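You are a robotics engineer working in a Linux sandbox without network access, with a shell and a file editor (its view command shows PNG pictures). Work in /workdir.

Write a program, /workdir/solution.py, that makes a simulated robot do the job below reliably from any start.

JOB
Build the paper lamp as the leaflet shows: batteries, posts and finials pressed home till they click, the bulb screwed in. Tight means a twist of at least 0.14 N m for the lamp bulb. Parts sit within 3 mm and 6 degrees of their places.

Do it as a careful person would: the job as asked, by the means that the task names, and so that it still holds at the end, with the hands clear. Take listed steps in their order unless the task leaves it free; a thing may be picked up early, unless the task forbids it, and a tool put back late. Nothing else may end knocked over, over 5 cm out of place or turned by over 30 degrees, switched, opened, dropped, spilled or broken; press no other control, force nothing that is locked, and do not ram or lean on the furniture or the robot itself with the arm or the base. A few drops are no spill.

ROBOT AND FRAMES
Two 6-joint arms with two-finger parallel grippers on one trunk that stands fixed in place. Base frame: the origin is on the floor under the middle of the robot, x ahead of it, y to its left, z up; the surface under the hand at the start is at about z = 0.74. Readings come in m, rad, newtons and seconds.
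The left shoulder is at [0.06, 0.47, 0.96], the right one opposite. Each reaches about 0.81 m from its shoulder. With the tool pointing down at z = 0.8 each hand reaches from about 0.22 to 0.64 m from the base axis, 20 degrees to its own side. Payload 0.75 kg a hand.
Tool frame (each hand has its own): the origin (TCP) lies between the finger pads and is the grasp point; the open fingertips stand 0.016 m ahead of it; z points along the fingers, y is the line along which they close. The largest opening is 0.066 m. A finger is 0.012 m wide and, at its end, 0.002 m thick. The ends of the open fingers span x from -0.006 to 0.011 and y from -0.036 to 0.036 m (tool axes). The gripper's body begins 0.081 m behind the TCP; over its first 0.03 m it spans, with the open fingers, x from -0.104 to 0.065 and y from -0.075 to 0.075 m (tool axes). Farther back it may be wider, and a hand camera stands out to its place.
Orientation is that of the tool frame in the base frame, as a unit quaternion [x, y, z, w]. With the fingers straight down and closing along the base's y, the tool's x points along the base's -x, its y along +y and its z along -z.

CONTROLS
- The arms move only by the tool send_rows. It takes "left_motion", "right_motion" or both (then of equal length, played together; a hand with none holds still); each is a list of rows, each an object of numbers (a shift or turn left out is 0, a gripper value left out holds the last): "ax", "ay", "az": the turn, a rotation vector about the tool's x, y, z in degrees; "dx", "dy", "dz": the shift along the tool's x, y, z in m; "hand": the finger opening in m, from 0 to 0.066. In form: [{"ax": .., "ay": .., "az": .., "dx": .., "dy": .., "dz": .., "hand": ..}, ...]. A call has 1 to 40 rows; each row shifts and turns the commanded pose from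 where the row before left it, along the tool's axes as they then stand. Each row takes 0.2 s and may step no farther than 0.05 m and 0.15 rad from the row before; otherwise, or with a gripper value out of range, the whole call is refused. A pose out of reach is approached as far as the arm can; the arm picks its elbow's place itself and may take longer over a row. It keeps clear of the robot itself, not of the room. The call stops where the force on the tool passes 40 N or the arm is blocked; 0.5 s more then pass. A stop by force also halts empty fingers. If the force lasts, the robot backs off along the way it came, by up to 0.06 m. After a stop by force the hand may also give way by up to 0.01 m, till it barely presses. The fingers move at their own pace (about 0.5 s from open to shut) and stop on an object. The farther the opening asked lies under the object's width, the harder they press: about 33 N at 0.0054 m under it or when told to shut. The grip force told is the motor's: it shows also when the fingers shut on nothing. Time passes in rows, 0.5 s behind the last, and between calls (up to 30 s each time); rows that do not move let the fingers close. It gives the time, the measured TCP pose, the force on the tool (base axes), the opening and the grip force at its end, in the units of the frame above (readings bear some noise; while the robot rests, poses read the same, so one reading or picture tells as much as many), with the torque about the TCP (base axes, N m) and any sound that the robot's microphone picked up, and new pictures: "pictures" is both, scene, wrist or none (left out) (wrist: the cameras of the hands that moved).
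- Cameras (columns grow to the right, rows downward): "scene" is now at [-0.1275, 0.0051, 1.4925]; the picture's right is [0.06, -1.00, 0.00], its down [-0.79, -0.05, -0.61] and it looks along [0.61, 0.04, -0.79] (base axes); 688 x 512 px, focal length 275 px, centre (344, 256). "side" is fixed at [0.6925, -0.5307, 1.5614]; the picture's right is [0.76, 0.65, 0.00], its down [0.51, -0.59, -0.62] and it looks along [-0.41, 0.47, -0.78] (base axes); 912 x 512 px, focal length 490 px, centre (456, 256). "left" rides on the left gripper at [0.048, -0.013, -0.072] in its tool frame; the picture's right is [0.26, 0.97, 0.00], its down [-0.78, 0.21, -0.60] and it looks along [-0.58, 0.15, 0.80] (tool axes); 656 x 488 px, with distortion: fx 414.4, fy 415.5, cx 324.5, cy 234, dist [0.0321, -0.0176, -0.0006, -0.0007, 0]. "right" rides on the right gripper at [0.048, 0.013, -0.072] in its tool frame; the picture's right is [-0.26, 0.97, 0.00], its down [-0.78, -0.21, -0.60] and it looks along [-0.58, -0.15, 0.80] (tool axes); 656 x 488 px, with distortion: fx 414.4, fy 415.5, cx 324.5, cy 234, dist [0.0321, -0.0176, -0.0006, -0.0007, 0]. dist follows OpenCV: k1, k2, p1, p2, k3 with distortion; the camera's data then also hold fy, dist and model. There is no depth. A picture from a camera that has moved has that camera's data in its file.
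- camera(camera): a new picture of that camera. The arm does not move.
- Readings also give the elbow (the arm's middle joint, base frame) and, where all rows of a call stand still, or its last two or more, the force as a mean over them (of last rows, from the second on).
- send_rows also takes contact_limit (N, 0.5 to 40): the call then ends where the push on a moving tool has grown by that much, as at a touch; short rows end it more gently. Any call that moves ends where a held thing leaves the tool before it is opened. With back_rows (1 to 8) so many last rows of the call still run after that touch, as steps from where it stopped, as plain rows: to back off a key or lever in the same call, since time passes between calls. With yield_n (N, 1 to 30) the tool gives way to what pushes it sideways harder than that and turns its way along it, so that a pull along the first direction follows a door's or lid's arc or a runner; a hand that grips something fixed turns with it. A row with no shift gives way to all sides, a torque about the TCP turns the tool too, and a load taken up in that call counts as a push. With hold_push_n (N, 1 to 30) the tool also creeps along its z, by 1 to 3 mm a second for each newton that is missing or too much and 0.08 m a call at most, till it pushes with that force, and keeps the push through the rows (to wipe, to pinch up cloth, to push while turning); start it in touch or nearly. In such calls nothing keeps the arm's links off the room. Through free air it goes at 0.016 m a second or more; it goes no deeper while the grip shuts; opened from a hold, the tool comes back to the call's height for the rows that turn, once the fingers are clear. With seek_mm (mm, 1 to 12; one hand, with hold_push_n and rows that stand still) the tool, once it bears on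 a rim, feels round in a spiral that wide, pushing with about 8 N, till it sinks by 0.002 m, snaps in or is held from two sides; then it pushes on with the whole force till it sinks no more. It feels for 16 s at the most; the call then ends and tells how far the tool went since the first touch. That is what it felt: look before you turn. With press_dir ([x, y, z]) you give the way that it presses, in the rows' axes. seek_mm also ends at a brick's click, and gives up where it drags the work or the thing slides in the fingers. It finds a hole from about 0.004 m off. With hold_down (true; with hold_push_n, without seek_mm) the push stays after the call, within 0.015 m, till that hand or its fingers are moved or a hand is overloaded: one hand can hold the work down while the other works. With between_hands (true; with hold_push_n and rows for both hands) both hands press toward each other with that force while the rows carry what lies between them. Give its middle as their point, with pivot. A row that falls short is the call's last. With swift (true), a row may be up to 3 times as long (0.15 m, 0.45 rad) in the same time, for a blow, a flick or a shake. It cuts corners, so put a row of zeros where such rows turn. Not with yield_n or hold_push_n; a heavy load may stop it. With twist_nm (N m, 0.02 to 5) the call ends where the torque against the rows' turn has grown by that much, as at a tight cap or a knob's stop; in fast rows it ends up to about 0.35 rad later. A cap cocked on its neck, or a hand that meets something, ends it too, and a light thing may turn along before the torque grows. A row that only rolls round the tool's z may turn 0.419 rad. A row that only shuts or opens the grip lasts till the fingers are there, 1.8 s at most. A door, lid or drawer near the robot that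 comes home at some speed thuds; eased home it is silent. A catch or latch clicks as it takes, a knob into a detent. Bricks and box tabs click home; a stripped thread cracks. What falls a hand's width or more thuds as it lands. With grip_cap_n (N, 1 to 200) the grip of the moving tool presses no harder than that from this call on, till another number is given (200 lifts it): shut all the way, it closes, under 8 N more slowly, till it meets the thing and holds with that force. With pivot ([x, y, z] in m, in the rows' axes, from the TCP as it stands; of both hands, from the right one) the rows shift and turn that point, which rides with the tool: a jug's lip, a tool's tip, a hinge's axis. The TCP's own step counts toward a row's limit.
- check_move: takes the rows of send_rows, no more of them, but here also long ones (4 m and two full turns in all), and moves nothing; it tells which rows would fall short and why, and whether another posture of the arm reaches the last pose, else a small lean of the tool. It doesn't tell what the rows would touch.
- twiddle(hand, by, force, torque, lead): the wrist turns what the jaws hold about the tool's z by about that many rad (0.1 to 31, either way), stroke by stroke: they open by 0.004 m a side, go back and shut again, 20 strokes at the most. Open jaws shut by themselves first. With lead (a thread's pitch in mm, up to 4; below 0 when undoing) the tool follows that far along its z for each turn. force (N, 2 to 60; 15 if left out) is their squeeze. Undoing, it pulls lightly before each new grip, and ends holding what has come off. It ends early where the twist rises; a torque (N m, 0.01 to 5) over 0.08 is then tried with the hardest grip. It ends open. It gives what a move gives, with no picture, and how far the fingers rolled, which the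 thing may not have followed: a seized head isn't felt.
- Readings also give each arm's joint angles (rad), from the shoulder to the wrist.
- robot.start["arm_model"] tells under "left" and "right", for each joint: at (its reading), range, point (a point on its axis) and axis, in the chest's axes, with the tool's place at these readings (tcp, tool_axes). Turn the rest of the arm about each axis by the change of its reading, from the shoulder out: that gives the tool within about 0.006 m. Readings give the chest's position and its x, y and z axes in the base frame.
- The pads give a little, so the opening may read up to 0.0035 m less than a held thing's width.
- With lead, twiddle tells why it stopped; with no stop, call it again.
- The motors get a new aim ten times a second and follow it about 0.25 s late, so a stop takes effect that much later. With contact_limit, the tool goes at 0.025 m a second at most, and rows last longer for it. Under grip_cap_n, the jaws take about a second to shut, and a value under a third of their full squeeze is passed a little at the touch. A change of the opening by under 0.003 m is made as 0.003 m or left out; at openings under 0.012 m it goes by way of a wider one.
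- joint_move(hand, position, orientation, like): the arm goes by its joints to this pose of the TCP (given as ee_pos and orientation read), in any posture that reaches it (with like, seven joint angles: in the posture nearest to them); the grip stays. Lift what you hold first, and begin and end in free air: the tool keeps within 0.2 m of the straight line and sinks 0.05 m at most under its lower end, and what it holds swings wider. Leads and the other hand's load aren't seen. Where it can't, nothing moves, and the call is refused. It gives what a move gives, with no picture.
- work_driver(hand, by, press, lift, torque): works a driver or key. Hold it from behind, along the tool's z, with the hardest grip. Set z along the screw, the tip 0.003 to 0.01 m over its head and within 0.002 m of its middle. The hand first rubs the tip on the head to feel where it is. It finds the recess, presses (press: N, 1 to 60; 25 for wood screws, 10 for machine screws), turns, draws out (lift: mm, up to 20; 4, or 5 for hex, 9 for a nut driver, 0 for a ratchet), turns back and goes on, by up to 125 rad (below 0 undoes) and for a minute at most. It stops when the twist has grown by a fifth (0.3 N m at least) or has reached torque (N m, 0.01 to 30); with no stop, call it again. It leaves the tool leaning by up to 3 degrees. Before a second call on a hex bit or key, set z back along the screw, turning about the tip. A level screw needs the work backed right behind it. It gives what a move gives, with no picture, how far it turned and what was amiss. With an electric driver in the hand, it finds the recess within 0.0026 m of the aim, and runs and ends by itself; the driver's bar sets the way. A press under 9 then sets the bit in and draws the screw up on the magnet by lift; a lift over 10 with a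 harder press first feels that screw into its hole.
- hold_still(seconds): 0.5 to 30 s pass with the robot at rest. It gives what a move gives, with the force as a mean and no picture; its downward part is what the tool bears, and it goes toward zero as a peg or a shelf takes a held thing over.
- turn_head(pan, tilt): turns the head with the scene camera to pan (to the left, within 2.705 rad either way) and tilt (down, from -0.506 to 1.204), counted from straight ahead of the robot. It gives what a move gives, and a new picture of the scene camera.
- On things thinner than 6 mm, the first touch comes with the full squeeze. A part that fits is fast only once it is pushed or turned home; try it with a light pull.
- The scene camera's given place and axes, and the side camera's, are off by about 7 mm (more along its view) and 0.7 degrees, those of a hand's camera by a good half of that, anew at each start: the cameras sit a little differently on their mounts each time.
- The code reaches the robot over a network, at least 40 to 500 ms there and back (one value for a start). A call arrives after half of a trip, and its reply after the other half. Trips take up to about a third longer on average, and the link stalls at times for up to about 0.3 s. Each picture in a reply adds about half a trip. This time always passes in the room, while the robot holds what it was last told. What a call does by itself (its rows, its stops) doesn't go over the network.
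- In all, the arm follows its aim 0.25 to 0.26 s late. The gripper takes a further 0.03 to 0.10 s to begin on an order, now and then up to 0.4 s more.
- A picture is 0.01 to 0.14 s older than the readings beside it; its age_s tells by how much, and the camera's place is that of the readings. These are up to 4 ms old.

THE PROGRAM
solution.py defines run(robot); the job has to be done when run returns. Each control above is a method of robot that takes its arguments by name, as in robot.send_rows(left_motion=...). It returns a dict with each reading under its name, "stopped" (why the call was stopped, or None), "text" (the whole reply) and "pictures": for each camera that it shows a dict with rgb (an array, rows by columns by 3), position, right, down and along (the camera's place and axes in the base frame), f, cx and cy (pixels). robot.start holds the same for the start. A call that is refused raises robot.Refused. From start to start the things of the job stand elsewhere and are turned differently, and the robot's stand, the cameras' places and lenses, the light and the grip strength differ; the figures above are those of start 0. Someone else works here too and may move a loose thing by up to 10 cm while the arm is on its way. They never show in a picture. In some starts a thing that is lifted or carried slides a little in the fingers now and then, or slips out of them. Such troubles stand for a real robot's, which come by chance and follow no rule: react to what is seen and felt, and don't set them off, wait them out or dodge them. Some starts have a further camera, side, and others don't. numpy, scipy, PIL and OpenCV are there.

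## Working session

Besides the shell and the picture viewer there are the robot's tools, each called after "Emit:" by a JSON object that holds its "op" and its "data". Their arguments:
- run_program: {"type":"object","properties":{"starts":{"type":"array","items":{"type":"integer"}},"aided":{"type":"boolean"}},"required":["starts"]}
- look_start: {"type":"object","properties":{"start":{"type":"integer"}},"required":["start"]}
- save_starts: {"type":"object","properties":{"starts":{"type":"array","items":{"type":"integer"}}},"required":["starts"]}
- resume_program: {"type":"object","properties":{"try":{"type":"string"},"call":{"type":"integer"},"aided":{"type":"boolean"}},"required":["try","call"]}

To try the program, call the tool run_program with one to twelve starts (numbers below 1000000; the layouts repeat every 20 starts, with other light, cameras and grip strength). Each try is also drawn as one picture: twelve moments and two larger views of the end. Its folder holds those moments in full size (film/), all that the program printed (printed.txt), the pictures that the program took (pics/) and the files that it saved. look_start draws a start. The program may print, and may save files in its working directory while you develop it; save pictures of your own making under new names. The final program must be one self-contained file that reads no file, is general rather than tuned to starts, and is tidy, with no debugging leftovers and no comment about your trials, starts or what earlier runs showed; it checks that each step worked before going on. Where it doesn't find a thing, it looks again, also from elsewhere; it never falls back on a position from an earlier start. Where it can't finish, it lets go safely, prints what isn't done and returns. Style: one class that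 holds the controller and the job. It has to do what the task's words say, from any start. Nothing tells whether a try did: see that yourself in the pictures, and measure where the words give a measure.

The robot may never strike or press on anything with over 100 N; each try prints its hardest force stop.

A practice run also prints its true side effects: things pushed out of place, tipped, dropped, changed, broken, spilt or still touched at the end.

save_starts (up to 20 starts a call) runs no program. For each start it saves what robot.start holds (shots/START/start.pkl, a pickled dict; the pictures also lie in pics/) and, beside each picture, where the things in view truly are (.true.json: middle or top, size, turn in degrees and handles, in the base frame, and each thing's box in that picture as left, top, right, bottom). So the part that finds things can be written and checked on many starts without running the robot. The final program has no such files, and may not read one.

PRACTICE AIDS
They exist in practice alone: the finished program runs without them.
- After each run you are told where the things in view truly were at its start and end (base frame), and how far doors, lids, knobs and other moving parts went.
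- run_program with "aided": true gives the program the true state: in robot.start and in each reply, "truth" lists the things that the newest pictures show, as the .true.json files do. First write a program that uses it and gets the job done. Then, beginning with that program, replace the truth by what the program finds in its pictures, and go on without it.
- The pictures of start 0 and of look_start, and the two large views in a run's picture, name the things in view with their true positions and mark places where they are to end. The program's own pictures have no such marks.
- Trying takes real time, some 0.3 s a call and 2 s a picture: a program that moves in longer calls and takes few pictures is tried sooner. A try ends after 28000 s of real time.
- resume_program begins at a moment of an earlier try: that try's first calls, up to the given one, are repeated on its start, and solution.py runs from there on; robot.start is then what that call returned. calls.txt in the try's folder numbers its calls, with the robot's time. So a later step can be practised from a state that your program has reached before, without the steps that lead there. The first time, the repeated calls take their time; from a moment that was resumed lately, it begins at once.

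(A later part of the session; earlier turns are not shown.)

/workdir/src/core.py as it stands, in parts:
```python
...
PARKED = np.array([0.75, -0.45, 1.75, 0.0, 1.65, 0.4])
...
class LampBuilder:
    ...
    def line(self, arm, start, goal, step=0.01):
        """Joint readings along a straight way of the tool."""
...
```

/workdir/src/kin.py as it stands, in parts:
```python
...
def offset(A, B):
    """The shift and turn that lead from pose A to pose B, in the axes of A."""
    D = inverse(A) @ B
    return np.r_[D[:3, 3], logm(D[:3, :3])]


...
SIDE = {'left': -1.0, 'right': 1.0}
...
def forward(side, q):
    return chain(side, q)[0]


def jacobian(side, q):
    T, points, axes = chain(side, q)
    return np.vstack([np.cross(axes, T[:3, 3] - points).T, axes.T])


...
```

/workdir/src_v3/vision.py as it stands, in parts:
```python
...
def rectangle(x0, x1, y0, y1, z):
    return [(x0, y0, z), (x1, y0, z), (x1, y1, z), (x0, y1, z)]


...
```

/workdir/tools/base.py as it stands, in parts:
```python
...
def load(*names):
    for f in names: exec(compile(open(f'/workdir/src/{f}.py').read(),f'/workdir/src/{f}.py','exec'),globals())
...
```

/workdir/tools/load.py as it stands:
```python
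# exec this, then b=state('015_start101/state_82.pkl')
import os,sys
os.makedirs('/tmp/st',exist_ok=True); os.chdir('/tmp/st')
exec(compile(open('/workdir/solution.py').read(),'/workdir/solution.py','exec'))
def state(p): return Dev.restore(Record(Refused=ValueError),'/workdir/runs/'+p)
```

```bash
cd /workdir && cat > tools/pulls.py <<'EOF'
exec(open('/workdir/tools/load.py').read())
run,a,b=sys.argv[1],int(sys.argv[2]),int(sys.argv[3])
for e in pickle.load(open(f'/workdir/runs/{run}/log.pkl','rb')):
    if 'rows' in e and a<=e['n']<=b:
        side=SIDE[e['h']]; q=e['q']; r=e['r']
        F=np.array(r[e['h']+'_force']); M=np.array(r[e['h']+'_wrist_torque']); J=jacobian(side,q); tau=J.T@np.r_[F,M]
        print(e['n'],e['h'][0],len(e['rows']),'q',q.round(2),'dq',((q-e['q0'])*1e3).round(0),'aim-q',((e['aim0']-q)*1e3).round(0),'tau',tau.round(2),'z %.1f'%(e['T'][2,3]*1e3),'w',r[e['h']+'_grip_width'],'STOP' if r['stopped'] else '')
        if e['play'] is not None and len(sys.argv)>4: print('      learnt',(e['play']['learnt']*1e3).round(0).tolist(),'Jz',J[2].round(2))
EOF
python3 tools/pulls.py 018_start132 50 61 v; python3 tools/pulls.py 018_start132 92 100 v;  python3 tools/pulls.py 016_start103 66 90; python3 tools/pulls.py 017_start132 50 60
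```

```text
50 l 4 q [ 0.59  0.94  1.26  1.44  0.59 -1.91] dq [ 29.  64. -85. -10. -20.  32.] aim-q [  1.  -9. -10.  11.   0.  -8.] tau [ 1.54 -1.53  3.01 -0.78  2.44 -0.11] z 54.4 w 0.0396 
      learnt [[1.0, -1.0, 5.0, 7.0, -0.0, -10.0], [1.0, -3.0, 4.0, 10.0, -1.0, -6.0]] Jz [ 0.   -0.65 -0.37  0.09  0.05  0.  ]
52 l 3 q [ 0.61  0.98  1.19  1.42  0.58 -1.86] dq [ 15.  41. -57. -16.  -8.  32.] aim-q [ -1.  -5. -15.  10.   2. -10.] tau [ 2.12 -1.38  3.01 -0.67  2.52 -0.04] z 47.4 w 0.0396 
      learnt [[-0.0, -1.0, 3.0, 9.0, 2.0, -10.0], [-1.0, -2.0, 3.0, 11.0, 1.0, -8.0]] Jz [ 0.   -0.66 -0.37  0.09  0.04  0.  ]
53 l 2 q [ 0.61  0.99  1.18  1.42  0.58 -1.87] dq [-0.  4. -7.  4.  1. -5.] aim-q [ -6.  -7. -12.   7.   8. -13.] tau [ 2.29 -1.52  2.75 -0.55  2.12  0.02] z 47.7 w 0.0396 
      learnt [[-1.0, 1.0, -2.0, 10.0, 5.0, -12.0], [-3.0, 0.0, -1.0, 12.0, 3.0, -10.0]] Jz [ 0.   -0.66 -0.38  0.09  0.04  0.  ]
54 l 1 q [ 0.61  0.99  1.18  1.42  0.58 -1.87] dq [-0.  1. -1.  2.  1. -4.] aim-q [ -6.  -8. -12.   5.   7.  -9.] tau [ 1.53 -1.81  1.42 -0.34  1.28 -0.03] z 47.8 w 0.0255 
55 l 6 q [ 0.61  0.99  1.18  1.42  0.59 -1.87] dq [-2. -0. -1. -5.  5.  0.] aim-q [ -2. -91.  -5.  12.   4.   8.] tau [-2.08 11.42  1.95 -0.55 -3.38 -0.01] z 47.9 w 0.0255 
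      learnt [[-3.0, 1.0, -1.0, 10.0, 6.0, -11.0], [-4.0, -0.0, -0.0, 12.0, 4.0, -10.0]] Jz [ 0.   -0.66 -0.37  0.09  0.04 -0.  ]
56 l 5 q [ 0.61  0.99  1.18  1.42  0.59 -1.87] dq [-0. -1.  0. -0.  0.  4.] aim-q [  1. -98.  -8.  15.   1.   4.] tau [-1.8  13.02  4.45 -1.09 -2.71  0.06] z 48.3 w 0.0255 
      learnt [[-3.0, 1.0, -1.0, 9.0, 6.0, -11.0], [-4.0, -0.0, 0.0, 11.0, 4.0, -9.0]] Jz [ 0.   -0.66 -0.37  0.09  0.04  0.  ]
57 l 5 q [ 0.61  0.99  1.18  1.42  0.59 -1.86] dq [-0. -1.  1.  2.  2.  5.] aim-q [   1. -104.  -13.   17.   -1.   -0.] tau [-3.02 13.74  4.23 -1.09 -3.12  0.04] z 48.9 w 0.0255 
      learnt [[-3.0, 1.0, -0.0, 9.0, 6.0, -11.0], [-4.0, -0.0, 0.0, 11.0, 4.0, -9.0]] Jz [ 0.   -0.66 -0.37  0.09  0.04  0.  ]
58 l 14 q [ 0.61  0.98  1.2   1.45  0.57 -1.88] dq [  3.  -3.  11.  24. -22. -16.] aim-q [  62. -192.  177.  456. -241. -275.] tau [ 1.95  0.86  1.88 -0.37  0.68 -0.02] z 48.0 w 0.0259 STOP
      learnt [[-2.0, 0.0, 1.0, 5.0, 3.0, -6.0], [-2.0, -0.0, 1.0, 7.0, 2.0, -5.0]] Jz [ 0.   -0.66 -0.38  0.09  0.04 -0.  ]
59 l 15 q [ 0.61  0.98  1.2   1.46  0.56 -1.89] dq [ 2. -1.  5. 14. -3. -8.] aim-q [  61. -191.  172.  440. -239. -265.] tau [ 1.74  2.01  2.38 -0.47  0.44  0.03] z 48.0 w 0.0259 STOP
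      learnt [[-1.0, 0.0, 1.0, 4.0, 2.0, -5.0], [-2.0, -1.0, 1.0, 5.0, 1.0, -4.0]] Jz [ 0.   -0.66 -0.38  0.09  0.05 -0.  ]
60 l 13 q [ 0.68  0.9   1.38  1.91  0.33 -2.18] dq [  62.  -84.  181.  447. -232. -288.] aim-q [ -1. -54.   4.  12. -11.  -6.] tau [-0.3   9.96  0.89 -0.24 -1.62 -0.17] z 48.4 w 0.0255 
      learnt [[-1.0, 0.0, 1.0, 3.0, 1.0, -4.0], [-1.0, -1.0, 1.0, 4.0, 0.0, -3.0]] Jz [ 0.   -0.66 -0.38  0.05  0.09 -0.  ]
61 l 1 q [ 0.68  0.9   1.38  1.91  0.33 -2.18] dq [-0. -1.  1.  3.  0. -6.] aim-q [ -1. -29.  -5.   2.   2.   2.] tau [ 0.75  6.33  2.7  -0.25 -1.11  0.06] z 48.4 w 0.0255 
93 l 4 q [0.66 0.88 1.2  0.67 0.53 2.08] dq [ 14.  70. -83. -30.  -5.  37.] aim-q [  2.  -3. -24.  -2.   3.   4.] tau [ 0.97  0.55  4.92 -0.43  3.16  0.05] z 54.5 w 0.0396 
      learnt [[-0.0, 8.0, -1.0, -2.0, -1.0, 1.0], [-1.0, 2.0, 2.0, -2.0, -1.0, 5.0]] Jz [ 0.   -0.64 -0.37  0.06 -0.07  0.  ]
95 l 3 q [0.67 0.94 1.13 0.66 0.54 2.1 ] dq [  3.  56. -79. -19.  17.  20.] aim-q [  4.  -5. -16.  -2.  -3.   6.] tau [ 1.44  0.7   5.21 -0.4   3.18  0.04] z 45.1 w 0.0396 
      learnt [[-1.0, 9.0, -7.0, -1.0, -1.0, -0.0], [-1.0, 4.0, -3.0, -1.0, -1.0, 3.0]] Jz [ 0.   -0.65 -0.38  0.06 -0.07 -0.  ]
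96 l 1 q [0.67 0.94 1.13 0.66 0.54 2.1 ] dq [-0.  0. -0. -0. -2.  0.] aim-q [  4.  -6. -16.  -2.  -2.   6.] tau [ 0.38 -1.98  1.54 -0.14  1.77 -0.01] z 45.1 w 0.0255 
97 l 6 q [0.67 0.94 1.11 0.63 0.56 2.13] dq [ -0.   0. -21. -26.  16.  30.] aim-q [  1. -82.  -6.  20. -14. -12.] tau [ 0.15 10.41  5.94 -0.83  0.95  0.03] z 50.5 w 0.0255 
      learnt [[0.0, 8.0, -5.0, -1.0, -2.0, 1.0], [0.0, 2.0, -1.0, -1.0, -3.0, 4.0]] Jz [ 0.   -0.66 -0.38  0.06 -0.07 -0.  ]
98 l 16 q [0.72 0.9  1.2  0.38 0.38 2.58] dq [  56.  -37.   93. -257. -176.  450.] aim-q [  20.  -90.   17. -166.  -48.  234.] tau [ 1.18  3.41  4.76 -0.15  2.16  0.03] z 45.5 w 0.0255 STOP
      learnt [[-1.0, 9.0, -1.0, 1.0, -1.0, -1.0], [-1.0, 4.0, 2.0, 3.0, -1.0, 1.0]] Jz [ 0.   -0.66 -0.38  0.02 -0.11  0.  ]
99 l 6 q [0.74 0.89 1.22 0.25 0.34 2.76] dq [  18.   -8.   21. -126.  -44.  178.] aim-q [  2. -46.   5. -36.  -8.  49.] tau [-0.43  5.05 -2.01  0.1  -1.86  0.09] z 45.5 w 0.0252 
      learnt [[-1.0, 9.0, -0.0, 1.0, -0.0, -2.0], [-1.0, 4.0, 2.0, 3.0, -1.0, 0.0]] Jz [ 0.   -0.66 -0.39  0.01 -0.12 -0.  ]
100 l 1 q [0.74 0.89 1.22 0.28 0.34 2.72] dq [ -2.  -1.   1.  33.  -1. -40.] aim-q [  1. -23.  -6. -30.  -4.  39.] tau [-0.23  4.78  2.48 -0.03  0.72  0.1 ] z 46.2 w 0.0248 
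66 l 2 q [ 0.83  0.93  1.13 -0.47  0.48  0.76] dq [ -1.   4. -13.  17.  13. -19.] aim-q [ -1.  -4. -17.  -4.   0.   1.] tau [-1.48  0.24  4.58  0.09  2.84 -0.09] z 49.3 w 0.0397 
67 l 1 q [ 0.83  0.93  1.13 -0.47  0.48  0.76] dq [-0.  0. -0. -0. -0.  0.] aim-q [ -1.  -4. -17.  -4.   0.   1.] tau [-0.71 -0.59  3.27  0.34  2.01  0.08] z 49.3 w 0.0256 
68 r 13 q [ 0.89  0.1   1.92 -0.49  0.88 -0.45] dq [ 141.  560.  179. -494. -783. -850.] aim-q [ 4. -1. -2. -1. -6. -2.] tau [-0.24 -1.9  -1.9  -0.35 -0.12  0.07] z 194.3 w 0.0659 
71 l 4 q [ 0.83  0.92  1.13 -0.47  0.49  0.75] dq [ -2.  -1.  -0.   9.   2. -11.] aim-q [  2. -72. -19.  -8.   0.   2.] tau [ 1.27  7.71  0.43  0.17 -1.78 -0.07] z 49.5 w 0.0256 
74 l 4 q [ 0.83  0.92  1.12 -0.47  0.49  0.74] dq [ -1.   1.  -9.  -4.   3. -10.] aim-q [  5. -83. -21. -15.  -6.   9.] tau [ 0.94  9.34  1.44  0.38 -1.04  0.03] z 52.8 w 0.0256 
77 l 7 q [ 0.85  0.94  1.09 -0.57  0.56  0.92] dq [ 22.  15. -30. -88.  69. 165.] aim-q [  4. -27. -31. -15.   2.   7.] tau [-2.49  6.24  8.87  0.89  4.39  0.12] z 53.2 w 0.0256 
80 l 7 q [ 0.87  0.96  1.04 -0.63  0.65  1.05] dq [ 21.  27. -54. -58.  89. 128.] aim-q [  3. -26. -31. -14.   2.   5.] tau [-3.14  6.59  9.13  1.04  4.76  0.11] z 53.3 w 0.0256 
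83 l 7 q [ 0.89  1.    0.96 -0.65  0.75  1.14] dq [ 17.  37. -77. -23. 105.  91.] aim-q [  5. -28. -25. -25.  -5.  13.] tau [-2.95  6.94  9.55  1.35  5.31  0.1 ] z 53.8 w 0.0256 
86 l 5 q [ 0.89  1.01  0.96 -0.65  0.75  1.15] dq [-2.  9. -7.  5.  0.  9.] aim-q [  6.  -7. -10.  -1. -11.   7.] tau [-1.9  -0.61  3.55  0.07  3.45 -0.02] z 50.1 w 0.0256 
89 l 1 q [ 0.89  1.01  0.96 -0.65  0.75  1.15] dq [-1.  3. -4.  3.  2. -2.] aim-q [  1. -34.  -2.  -5.  -5.   2.] tau [0.09 1.48 1.33 0.34 0.23 0.01] z 50.1 w 0.0256 
90 l 2 q [ 0.89  1.01  0.96 -0.65  0.75  1.15] dq [ 0. -0. -1. -0.  2.  0.] aim-q [  0. -34.  -2.  -5.  -6.   2.] tau [-0.05  1.31  1.38  0.18  0.44 -0.03] z 50.3 w 0.0397 
50 l 4 q [ 0.84  0.88  1.18 -0.47  0.45  0.63] dq [-14.  80. -90.  36.   6. -39.] aim-q [ -1.  -3. -23.  -1.   8.  -2.] tau [-0.57 -0.04  4.53  0.24  2.62 -0.02] z 59.8 w 0.0396 
52 l 3 q [ 0.84  0.94  1.11 -0.45  0.46  0.61] dq [ -4.  51. -64.  16.  12. -21.] aim-q [ -1.  -3. -22.  -3.   6.   0.] tau [-1.24  0.31  4.69  0.29  2.83  0.07] z 49.2 w 0.0396 
53 l 1 q [ 0.84  0.94  1.1  -0.45  0.47  0.61] dq [ 0.  1. -2. -4.  1.  2.] aim-q [ -2.  -4. -21.   1.   5.  -2.] tau [-0.27 -0.69  2.88  0.29  1.95  0.06] z 48.9 w 0.0255 
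54 l 5 q [ 0.84  0.94  1.1  -0.46  0.47  0.61] dq [ 0. -0. -3. -3.  7. -2.] aim-q [  0. -85. -25.  -4. -10.  -4.] tau [ 0.02 10.86  4.06  0.5   0.37  0.07] z 49.6 w 0.0255 
55 l 14 q [ 0.88  0.97  1.04 -0.69  0.65  1.03] dq [  48.   26.  -58. -229.  180.  423.] aim-q [  2. -30. -25. -17.  -4.   7.] tau [-3.02  6.7   9.64  1.26  5.05  0.1 ] z 51.9 w 0.0255 
56 l 4 q [ 0.88  0.97  1.04 -0.68  0.65  1.04] dq [-2.  5. -1.  4. -3. 12.] aim-q [ -1.  -6. -15.   1.  -7.   1.] tau [-1.06 -1.06  2.89  0.05  2.73 -0.1 ] z 48.9 w 0.0255 
57 l 1 q [ 0.88  0.97  1.04 -0.68  0.65  1.04] dq [ 0.  0. -1.  1.  2. -2.] aim-q [ -0. -32.  -5.  -3.  -6.   2.] tau [-0.08  0.96 -0.72  0.11 -1.13  0.08] z 48.9 w 0.0255 
58 l 2 q [ 0.88  0.97  1.04 -0.68  0.65  1.04] dq [-0. -1.  1. -3. -1.  2.] aim-q [ -0. -31.  -5.  -0.  -5.   0.] tau [-0.31  0.47 -0.93 -0.02 -0.94  0.1 ] z 49.3 w 0.0396 
59 l 5 q [ 0.91  0.84  1.19 -0.71  0.65  1.09] dq [  31. -130.  145.  -30.   -2.   49.] aim-q [  1. -54.   6.  -5.  -3.   5.] tau [ 1.14  1.45 -4.52 -0.37 -3.8   0.09] z 81.7 w 0.0396 
60 l 20 q [ 0.75 -0.45  1.74 -0.    1.65  0.4 ] dq [ -160. -1286.   558.   712.  1001.  -686.] aim-q [ -7. -27.   6.   5.   1.  -6.] tau [ 0.13 -0.59 -4.61 -0.   -2.86 -0.  ] z 392.7 w 0.0396 
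```

```bash
cd /workdir && python3 tools/pulls.py 018_start132 156 168 v; python3 tools/pulls.py 018_start132 108 118 v;  python3 tools/pulls.py 018_start123 114 122 v; python3 tools/pulls.py 018_start132 288 300 v
```

```text
156 l 22 q [ 0.74 -0.45  1.76  0.    1.64  0.39] dq [  265. -1290.   573.  -683.   751.  1539.] aim-q [  8. -23.  -1.  -7.   7.   9.] tau [-0.48 -0.08 -4.02 -0.31 -2.85 -0.02] z 387.6 w 0.0659 
      learnt [[-0.0, 3.0, 4.0, 1.0, -0.0, -4.0], [-0.0, -1.0, 7.0, 2.0, -1.0, -2.0]] Jz [ 0.   -0.25 -0.33  0.   -0.04  0.  ]
158 r 51 q [0.48 0.99 0.96 0.5  1.3  0.71] dq [-358.   77.  -67.  794.  783. 3498.] aim-q [  0. -15. -33.   1.  19.   1.] tau [-0.49 -3.03 -2.2   0.33 -0.41 -0.  ] z 42.4 w 0.0237 
      learnt [[-1.0, -7.0, -9.0, -2.0, 5.0, -4.0], [-0.0, -8.0, -5.0, -0.0, 4.0, -4.0]] Jz [ 0.   -0.55 -0.27  0.09  0.03  0.  ]
160 r 4 q [0.5  1.04 0.94 0.51 1.29 0.7 ] dq [ 19.  46. -19.  19. -15.  -8.] aim-q [  6. -18. -42.   2.  14.   4.] tau [ 2.21  1.26  5.35 -0.45  4.97 -0.01] z 23.9 w 0.0237 
      learnt [[2.0, -7.0, -19.0, -4.0, 18.0, 0.0], [1.0, -8.0, -19.0, -3.0, 13.0, -1.0]] Jz [ 0.   -0.55 -0.26  0.09  0.03  0.  ]
162 r 3 q [0.51 1.05 0.94 0.52 1.26 0.7 ] dq [ 10.  12.  -3.   2. -23.   3.] aim-q [ 11. -12. -33.  -1.   7.   3.] tau [-1.2  -4.75 -2.13  0.29  0.58 -0.01] z 18.1 w 0.0237 
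      learnt [[2.0, -9.0, -20.0, -4.0, 18.0, 3.0], [2.0, -10.0, -19.0, -4.0, 13.0, 1.0]] Jz [ 0.   -0.55 -0.26  0.09  0.03  0.  ]
163 r 2 q [0.51 1.05 0.94 0.52 1.26 0.7 ] dq [ 0.  1.  0.  4. -3.  0.] aim-q [ 16. -10. -32.  -5.   6.   3.] tau [-1.77 -5.14 -1.91  0.19  0.99  0.09] z 17.9 w 0.0237 
      learnt [[6.0, -6.0, -20.0, -4.0, 13.0, 4.0], [7.0, -7.0, -20.0, -4.0, 10.0, 2.0]] Jz [ 0.   -0.56 -0.27  0.09  0.03 -0.  ]
164 r 2 q [0.51 1.05 0.94 0.52 1.26 0.7 ] dq [ 0.  0. -0.  0. -1.  0.] aim-q [ 20.  -7. -33. -11.   5.   3.] tau [-2.35 -6.24 -2.33  0.31  1.15  0.11] z 17.8 w 0.0237 
      learnt [[9.0, -4.0, -20.0, -4.0, 11.0, 4.0], [11.0, -4.0, -20.0, -4.0, 8.0, 1.0]] Jz [ 0.   -0.56 -0.27  0.09  0.03 -0.  ]
165 r 1 q [0.51 1.05 0.93 0.52 1.25 0.7 ] dq [ 3.  2. -1.  0. -6. -3.] aim-q [ 17.  -9. -32. -11.  10.   6.] tau [-1.91 -5.06 -2.04  0.2   0.75  0.  ] z 16.9 w 0.0129 
166 r 4 q [0.53 1.03 0.95 0.52 1.26 0.71] dq [ 12. -19.  17.  -7.   7.   7.] aim-q [  4. -67. -31.  -6.  23.  10.] tau [-3.25 -0.31 -5.83  0.1  -5.94 -0.02] z 22.6 w 0.0129 
      learnt [[12.0, -2.0, -20.0, -9.0, 9.0, 3.0], [15.0, -2.0, -19.0, -6.0, 7.0, 1.0]] Jz [ 0.   -0.55 -0.27  0.09  0.03 -0.  ]
167 r 3 q [0.52 1.05 0.93 0.53 1.25 0.7 ] dq [ -2.  21. -19.  12.  -9.  -4.] aim-q [ -2. -10. -30.  -5.   7.  -1.] tau [ 0.78 -3.47  0.04  0.49  2.17 -0.02] z 16.9 w 0.0129 
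      learnt [[11.0, -3.0, -20.0, -8.0, 9.0, 3.0], [15.0, -2.0, -19.0, -6.0, 7.0, 1.0]] Jz [ 0.   -0.56 -0.27  0.09  0.03  0.  ]
168 r 1 q [0.52 1.05 0.93 0.53 1.25 0.7 ] dq [ 1. -0.  0.  0. -4.  0.] aim-q [ 12. -25. -22.  -9.  11.   2.] tau [-4.58 -7.5  -7.55  0.66 -3.54  0.01] z 16.8 w 0.0129 
108 r 50 q [ 1.25  0.61  1.99 -1.91  0.53  2.43] dq [  506.  1055.   235. -1909. -1132.  2018.] aim-q [ -6. -21. -14. -14.   7. -11.] tau [-1.33 -2.31  1.03  0.37  0.76  0.05] z 34.1 w 0.0241 
      learnt [[1.0, -1.0, -5.0, 0.0, 2.0, 1.0], [1.0, -1.0, -2.0, 1.0, 1.0, 1.0]] Jz [ 0.   -0.49 -0.27 -0.05  0.12  0.  ]
110 r 4 q [ 1.22  0.67  1.92 -1.93  0.5   2.41] dq [-35.  57. -72. -18. -26. -19.] aim-q [ -9. -21.  -9. -37.   7.   8.] tau [-0.13 -1.31  2.55  0.55  0.7   0.05] z 23.2 w 0.0241 
      learnt [[-4.0, -9.0, -4.0, -6.0, 3.0, -6.0], [-5.0, -12.0, -2.0, -3.0, 1.0, -7.0]] Jz [ 0.   -0.51 -0.28 -0.05  0.11 -0.  ]
112 r 3 q [ 1.2   0.7   1.89 -1.98  0.5   2.44] dq [-15.  34. -37. -43.   3.  24.] aim-q [-11. -20. -10. -18.  -1.  -5.] tau [-0.58 -2.91  1.63  0.47  0.97  0.08] z 18.0 w 0.0241 
      learnt [[-5.0, -11.0, -1.0, -19.0, 7.0, 5.0], [-6.0, -15.0, 1.0, -13.0, 4.0, 0.0]] Jz [ 0.   -0.52 -0.28 -0.05  0.12 -0.  ]
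113 r 2 q [ 1.2   0.7   1.88 -1.98  0.5   2.44] dq [-1.  1. -3.  4. -2. -1.] aim-q [-11. -21.  -7.  -8.  -3.  -7.] tau [-0.86 -2.68  1.1   0.21  1.31 -0.1 ] z 17.9 w 0.0241 
      learnt [[-7.0, -12.0, -0.0, -15.0, 3.0, 1.0], [-7.0, -15.0, 1.0, -10.0, 1.0, -5.0]] Jz [ 0.   -0.52 -0.28 -0.05  0.12  0.  ]
114 r 2 q [ 1.19  0.7   1.89 -1.98  0.49  2.44] dq [ -4.  -6.   7.  -0. -10.   0.] aim-q [ -8. -53.   1.  -8.   4. -11.] tau [ 1.82  2.51 -2.01 -0.57 -0.91 -0.05] z 18.0 w 0.0241 
      learnt [[-8.0, -11.0, -0.0, -14.0, -0.0, -3.0], [-8.0, -15.0, 1.0, -9.0, -1.0, -8.0]] Jz [ 0.   -0.52 -0.28 -0.05  0.12  0.  ]
115 r 1 q [ 1.19  0.69  1.89 -1.96  0.49  2.42] dq [  0.  -2.   1.  17.   0. -14.] aim-q [ -9. -51.  -0. -25.   4.   3.] tau [-0.14 -1.28 -2.38 -0.56  0.4  -0.13] z 17.9 w 0.0126 
116 r 4 q [ 1.19  0.66  1.9  -1.91  0.48  2.37] dq [ -1. -30.  14.  49. -11. -51.] aim-q [ -8. -65.  -3.  -1.   3. -21.] tau [ 1.26  3.85 -1.72 -0.44 -1.1  -0.03] z 25.8 w 0.0126 
      learnt [[-6.0, -8.0, -2.0, -13.0, 4.0, -7.0], [-6.0, -12.0, -1.0, -8.0, 2.0, -10.0]] Jz [ 0.   -0.52 -0.28 -0.05  0.11  0.  ]
117 r 6 q [ 1.19  0.62  1.91 -1.82  0.47  2.28] dq [ -1. -40.   3.  87. -12. -92.] aim-q [ -7. -65.  -0. -27.   6.   3.] tau [ 1.02  4.3  -0.22 -0.17 -1.07 -0.05] z 39.6 w 0.0126 
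      learnt [[-5.0, -7.0, -2.0, -12.0, 4.0, -6.0], [-5.0, -11.0, -1.0, -7.0, 2.0, -9.0]] Jz [ 0.   -0.52 -0.29 -0.05  0.1  -0.  ]
115 l 4 q [1.08 0.89 1.14 0.02 0.86 1.84] dq [-10.  59.  -2.  36. -52. -43.] aim-q [ -1.   0. -13.  -1.  -1.  -2.] tau [ 0.82  0.17  3.89  0.13  3.2  -0.03] z 24.9 w 0.0239 
      learnt [[2.0, 17.0, 13.0, 7.0, -7.0, -4.0], [2.0, 13.0, 11.0, 6.0, -9.0, -1.0]] Jz [ 0.   -0.59 -0.32  0.   -0.05  0.  ]
117 l 2 q [1.08 0.91 1.11 0.02 0.86 1.84] dq [ -3.  19. -27.  -2.   1.  -3.] aim-q [ -3.   5. -10.   1. -10.   0.] tau [ 0.57 -1.63  4.06  0.03  3.9  -0.06] z 19.5 w 0.0239 
      learnt [[2.0, 13.0, 3.0, 2.0, 2.0, -1.0], [2.0, 8.0, 4.0, -1.0, -2.0, 1.0]] Jz [ 0.   -0.59 -0.32  0.   -0.05 -0.  ]
118 l 2 q [1.07 0.92 1.11 0.03 0.85 1.83] dq [ -3.   1.  -1.  10. -10.  -7.] aim-q [-1.  5. -8. -5. -3.  7.] tau [ 0.43 -3.34 -0.32  0.08  1.14 -0.01] z 19.4 w 0.0239 
      learnt [[0.0, 14.0, 3.0, 2.0, -2.0, -1.0], [1.0, 10.0, 3.0, -1.0, -5.0, 1.0]] Jz [ 0.   -0.6  -0.32  0.   -0.05  0.  ]
119 l 2 q [1.08 0.92 1.11 0.02 0.85 1.84] dq [  3.   0.  -0. -10.  -0.   9.] aim-q [ 2.  6. -8. -2.  4.  1.] tau [-0.61 -5.09 -1.67 -0.09  0.69 -0.  ] z 19.4 w 0.0239 
      learnt [[1.0, 15.0, 3.0, -2.0, 2.0, -1.0], [1.0, 11.0, 3.0, -6.0, -2.0, 1.0]] Jz [ 0.   -0.6  -0.32  0.   -0.05  0.  ]
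120 l 1 q [1.08 0.92 1.11 0.02 0.85 1.84] dq [ 0.  2. -0. -2. -0.  2.] aim-q [ 2.  4. -8.  0.  4. -1.] tau [-0.25 -2.51  0.88 -0.02  1.54 -0.02] z 18.1 w 0.0124 
121 l 4 q [1.08 0.91 1.11 0.02 0.88 1.84] dq [  0. -11.  -1.   0.  22.  -4.] aim-q [  2. -54.  -7.  -1.   9.   3.] tau [-0.27  1.45 -2.92 -0.13 -3.04 -0.04] z 23.9 w 0.0124 
      learnt [[1.0, 16.0, 3.0, 0.0, 4.0, -2.0], [0.0, 12.0, 3.0, -4.0, 2.0, -0.0]] Jz [ 0.   -0.59 -0.32  0.   -0.05 -0.  ]
122 l 2 q [1.08 0.92 1.1  0.01 0.87 1.84] dq [ 1. 12. -4. -5. -8.  4.] aim-q [  0.   4.  -3.   4. -16.   1.] tau [-0.29 -2.38  3.76 -0.17  4.06 -0.07] z 18.2 w 0.0124 
      learnt [[1.0, 15.0, 3.0, 0.0, 4.0, -2.0], [0.0, 12.0, 3.0, -4.0, 2.0, -0.0]] Jz [ 0.   -0.59 -0.32  0.   -0.05  0.  ]
289 r 46 q [ 0.68  0.8   1.09  0.46  0.84 -1.01] dq [ -399.   -57.  -543.  2715.   -83. -3627.] aim-q [  0. -33. -22.   6.  10. -11.] tau [-0.56 -3.65 -2.84  0.21 -0.81 -0.07] z 117.9 w 0.0514 
      learnt [[-3.0, -20.0, -13.0, -15.0, 5.0, -1.0], [-2.0, -20.0, -13.0, -14.0, 5.0, -2.0]] Jz [ 0.   -0.63 -0.37  0.06 -0.07  0.  ]
291 r 4 q [ 0.7   0.87  1.01  0.45  0.84 -1.  ] dq [ 18.  70. -82. -11.   8.  17.] aim-q [  3. -31. -46.  -5.  22.   7.] tau [ 1.84  0.58  5.   -0.32  3.89 -0.08] z 101.3 w 0.0514 
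      learnt [[-4.0, -20.0, -17.0, -8.0, 13.0, -7.0], [-2.0, -20.0, -19.0, -5.0, 10.0, -6.0]] Jz [ 0.   -0.64 -0.37  0.06 -0.07 -0.  ]
293 r 3 q [ 0.71  0.91  0.97  0.45  0.84 -0.98] dq [ 15.  45. -48.  -5.   1.  19.] aim-q [  2. -33. -40.  -2.  20.   3.] tau [ 2.47  2.05  5.99 -0.34  4.29 -0.07] z 89.7 w 0.0514 
      learnt [[-2.0, -20.0, -20.0, -6.0, 18.0, -1.0], [-0.0, -20.0, -20.0, -4.0, 18.0, 2.0]] Jz [ 0.   -0.65 -0.37  0.06 -0.07  0.  ]
294 r 2 q [ 0.71  0.91  0.96  0.45  0.84 -0.98] dq [-1. -1. -4.  9.  4.  5.] aim-q [ -5. -82. -36.  -1.  17.  -2.] tau [-0.6   3.3   0.44 -0.38 -0.92 -0.06] z 92.1 w 0.0514 
      learnt [[-3.0, -20.0, -20.0, -6.0, 19.0, -1.0], [-1.0, -20.0, -20.0, -4.0, 19.0, 2.0]] Jz [ 0.   -0.65 -0.37  0.06 -0.07  0.  ]
295 r 2 q [ 0.71  0.91  0.96  0.45  0.84 -0.98] dq [-0. -2.  0. -0. -0.  0.] aim-q [ -5. -80. -36.  -1.  18.  -7.] tau [ 0.79  4.66  2.24 -0.34  0.1  -0.05] z 92.9 w 0.0514 
      learnt [[-3.0, -20.0, -20.0, -7.0, 18.0, -1.0], [-1.0, -20.0, -20.0, -5.0, 18.0, 2.0]] Jz [ 0.   -0.65 -0.37  0.06 -0.07  0.  ]
296 r 1 q [ 0.71  0.91  0.96  0.45  0.84 -0.98] dq [-0. -0. -1.  1. -4. -1.] aim-q [ -5. -80. -35.  -1.  21.  -6.] tau [-1.19 -2.36 -5.11  0.44 -3.24 -0.  ] z 93.7 w 0.0385 
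297 r 19 q [ 0.99  1.09  0.6  -0.61  1.19  1.24] dq [  274.   185.  -362. -1065.   348.  2213.] aim-q [ -2. -13. -20.  -7.   7.  -9.] tau [-1.9  -5.39  0.06 -0.72  3.6   0.06] z 92.0 w 0.0385 
      learnt [[-3.0, -20.0, -20.0, -12.0, 9.0, -2.0], [-1.0, -20.0, -19.0, -11.0, 9.0, -2.0]] Jz [ 0.   -0.65 -0.35 -0.11 -0.04 -0.  ]
298 r 1 q [ 0.99  1.1   0.59 -0.61  1.2   1.24] dq [ -1.   6. -15.   4.  12.   5.] aim-q [ -2. -59. -11. -20.  -5.  -7.] tau [ 1.64 -4.78 -3.33 -0.51 -1.24 -0.11] z 92.2 w 0.0385 
299 r 1 q [ 0.99  1.1   0.59 -0.61  1.19  1.25] dq [ 1. -0.  4. -7. -4.  5.] aim-q [ -3. -58. -15. -12.  -2. -12.] tau [ 1.09 -1.35 -1.78 -0.26 -1.38 -0.04] z 91.7 w 0.0525 
300 r 12 q [ 0.73  0.87  1.05  0.39  0.72 -0.82] dq [ -255.  -228.   457.  1005.  -471. -2061.] aim-q [ -3. -35. -39.  -3.  19.  -7.] tau [ 1.49  1.03  4.99 -0.34  3.42 -0.09] z 90.0 w 0.0525 
      learnt [[-3.0, -20.0, -20.0, -12.0, 9.0, -2.0], [-1.0, -20.0, -19.0, -12.0, 9.0, -2.0]] Jz [ 0.   -0.65 -0.38  0.05 -0.08  0.  ]
```

```bash
cd /workdir && cat tools/lagdata.py; ls tools
```

```text
exec(open('/workdir/src/kin.py').read())
import pickle,glob,sys
np.set_printoptions(precision=1,suppress=True,linewidth=220)
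rows=[]
for d in sorted(glob.glob('/workdir/runs/017_*')):
    L=pickle.load(open(d+'/log.pkl','rb'))
    for e in L:
        if 'n' not in e or not e['play'] or not e['play']['free'] or e['r']['stopped']: continue
        p=np.vstack([e['q0'],e['play']['path']]); side=SIDE[e['h']]
        # last commanded direction and run length in it
        way=np.zeros(6); run=np.zeros(6); reached=p[0].copy()
        for q in p[1:]:
            st=q-reached; going=(np.abs(st)>WORTH_TURNING_BACK)|(st*way>0)
            nw=np.where(going,np.sign(st),way); run=np.where(going,np.where(nw==way,run,0)+np.abs(st),run); way=nw; reached=np.where(going,q,reached)
        lo,hi=lags(side,e['q'])
        rest=not e['rows'][-1]
        speed=np.abs(p[-1]-p[-2])
        rows.append(dict(s=d[-3:],h=e['h'],n=e['n'],way=way,run=run,moved=e['q']-e['q0'],res=e['aim0']-e['q']-np.where(way>0,hi,lo),err=e['q']-reached,rest=rest,q=e['q'],w=weight_torques(side,e['q']),speed=speed,learnt=e['play']['learnt'],width=e['r'][e['h']+'_grip_width'],nrows=len(e['rows'])))
pickle.dump(rows,open('/tmp/lagrows.pkl','wb'))
R=[r for r in rows if r['rest']]
print(len(rows),len(R))
for j in range(6):
    print('joint',j)
    for key in sorted({(r['s'],r['h']) for r in R}):
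        out=[]
        for s in(-1,1):
            x=np.array([r['res'][j] for r in R if (r['s'],r['h'])==key and r['way'][j]==s and r['moved'][j]*s>0.002])*1e3
            out.append('%5.1f ±%4.1f (%3d)'%(np.median(x),1.48*np.median(np.abs(x-np.median(x))),len(x)) if len(x) else '      -          ')
        print('  ',key[0],key[1][0],*out) if j in(0,1,2,4) else None
ba.py
base.py
body.py
bulbs.py
colours.py
common.py
crop.py
drift.py
dry.py
dryall.sh
ed.py
fine.py
fingerfit.py
frametest.py
guesstest.py
hyst.py
hyst2.py
hyst3.py
lagdata.py
lagfit.py
lagfit2.py
lagfit3.py
lagfit4.py
lagtest.py
load.py
loctest.py
logtile.py
mc.py
moves.py
ocrop.py
panelreach.py
panelreach2.py
partcrop.py
presses.py
pulls.py
reach.py
replay.py
servo.py
sf1.py
shapefit.py
sheet0.py
show.sh
stiff.py
stops.py
threads.py
tight.py
tile.py
torq.py
zoom.py
```

```bash
cd /workdir && sed -i 's#runs/017_\*#runs/01[78]_*#; s#s=d\[-3:\]#s=d[-12:]#' tools/lagdata.py && python3 tools/lagdata.py > /dev/null && cat > tools/lagplot.py <<'EOF'
import pickle,numpy as np,cv2,sys
R=pickle.load(open('/tmp/lagrows.pkl','rb'))
keys=[('017_start132','right'),('017_start132','left'),('017_start123','left'),('017_start139','right'),('017_start101','right')]
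W,H=330,190; im=np.full((H*len(keys),W*5,3),255,np.uint8)
for i,k in enumerate(keys):
    for c,j in enumerate((0,1,2,3,4)):
        lo,hi=[(0,1.8),(-0.6,1.2),(0.4,2.4),(-3,3),(0.2,2.2)][j]
        cv2.rectangle(im,(c*W,i*H),(c*W+W-1,i*H+H-1),(0,0,0)); cv2.line(im,(c*W,i*H+H//2),(c*W+W,i*H+H//2),(180,180,180))
        cv2.putText(im,f'{k[0][-3:]}{k[1][0]} q{j}',(c*W+4,i*H+14),0,0.45,(0,0,0))
        for r in R:
            if r['s'][-3:]==k[0][-3:] and r['h']==k[1] and r['way'][j] and r['moved'][j]*r['way'][j]>0.003:
                cv2.circle(im,(int(c*W+(r['q'][j]-lo)/(hi-lo)*W),int(i*H+H/2-np.clip(r['res'][j]/0.04,-1,1)*H/2)),2,(0,0,255) if r['way'][j]>0 else (255,0,0),-1)
cv2.imwrite('/workdir/v/a.png',im)
EOF
python3 tools/lagplot.py
```

```text
(no output)
```

View /workdir/v/a.png

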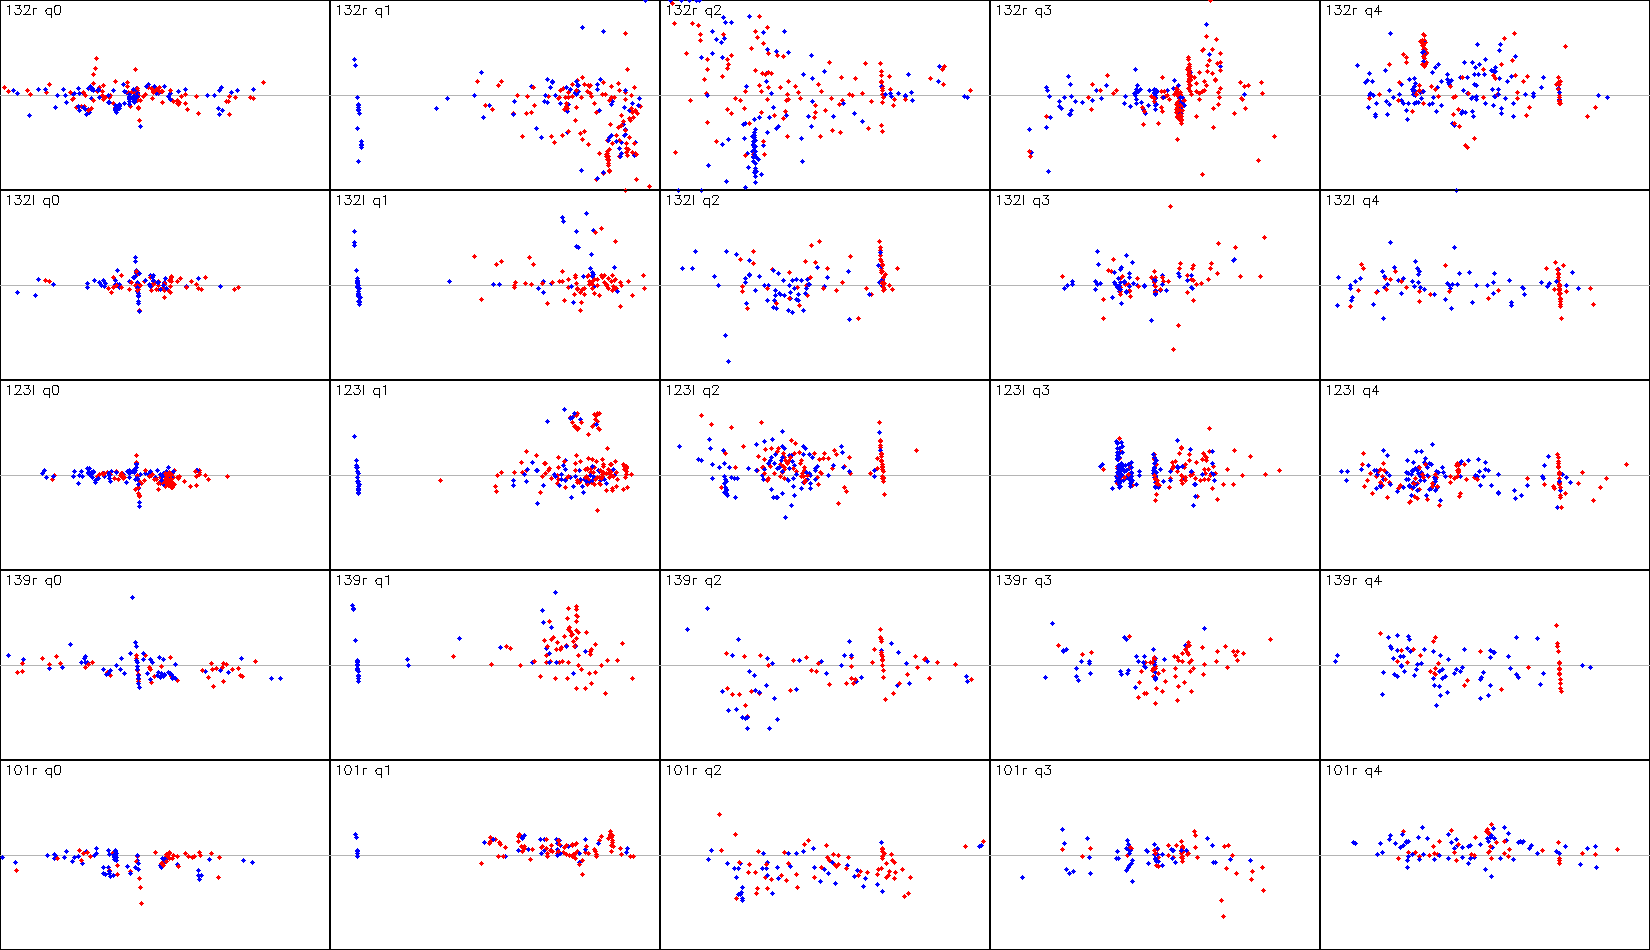

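```bash
cd /workdir && cat > tools/parked.py <<'EOF'
exec(open('/workdir/tools/load.py').read())
run,h=sys.argv[1],sys.argv[2]
calls=[l for l in open(f'/workdir/runs/{run}/calls.txt') if 'joint_move' in l]
print(''.join(l[:60].rstrip()+'\n' for l in calls[:3]))
ev=[(int(l.split()[0].strip(':.')),'anchor '+l.split()[-1][:0]+('left' if 'left' in l else 'right' if 'right' in l else '?')) for l in calls]
for e in pickle.load(open(f'/workdir/runs/{run}/log.pkl','rb')):
    if 'rows' in e and e['h']==h:
        if e['r']['stopped'] or 'measured one' in e['r']['text']: ev.append((e['n'],'STOP '+str(e['r']['stopped'])[:30]+' | '+[l for l in e['r']['text'].split('\n') if 'measured' in l or 'stopped' in l][0][:90]))
        elif np.abs(e['q']-PARKED).max()<0.06 and e['play']: 
            d=offset(forward(SIDE[h],e['aim0']),forward(SIDE[h],e['q']))
            ev.append((e['n'],'parked '+str(((e['aim0']-e['q'])*1e3).round(0))+' way '+str(np.sign(e['q']-e['q0']))))
for n,t in sorted(ev): print(n,t)
EOF
python3 tools/parked.py 017_start132 right | head -90
```

```text
3 5.5 s joint_move
5 8.4 s joint_move
204 355.5 s joint_move

3 anchor ?
4 parked [-2. -7.  1. -1. -4. -5.] way [-1. -1.  1.  1. -1. -1.]
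5 anchor ?
47 parked [  5. -29.  -7.   4.  -3.   4.] way [ 1. -1. -1.  1.  1.  1.]
190 parked [ -6. -27.   9.  -3.  -1.   1.] way [ 1. -1.  1. -1.  1.  1.]
204 anchor ?
327 parked [ -3. -44.   9.  -4.   6.   1.] way [ 1. -1.  1. -1.  1.  1.]
471 parked [  2. -44.   6.  -6.   8.   3.] way [ 1. -1.  1. -1.  1.  1.]
506 parked [ -3. -42.  10.  -2.   1.  -2.] way [ 1. -1.  1. -1.  1.  1.]
541 parked [ -8. -45.  14.  -1.  -8.  -4.] way [ 1. -1.  1. -1. -1.  1.]
604 anchor ?
661 parked [  0. -28.   2.  -1.   3.  -4.] way [ 1. -1.  1. -1.  1. -1.]
807 parked [  0. -26.   4.  -3.   1.  -8.] way [ 1. -1.  1. -1.  1. -1.]
869 STOP stopped in row 6 (right hand): | stopped in row 6 (right hand): the force on the tool passed its limit at 40 N (the reading
880 anchor ?
1031 parked [ 13. -28.   6.  -7.  -0.   6.] way [ 1. -1.  1. -1.  1. -1.]
```

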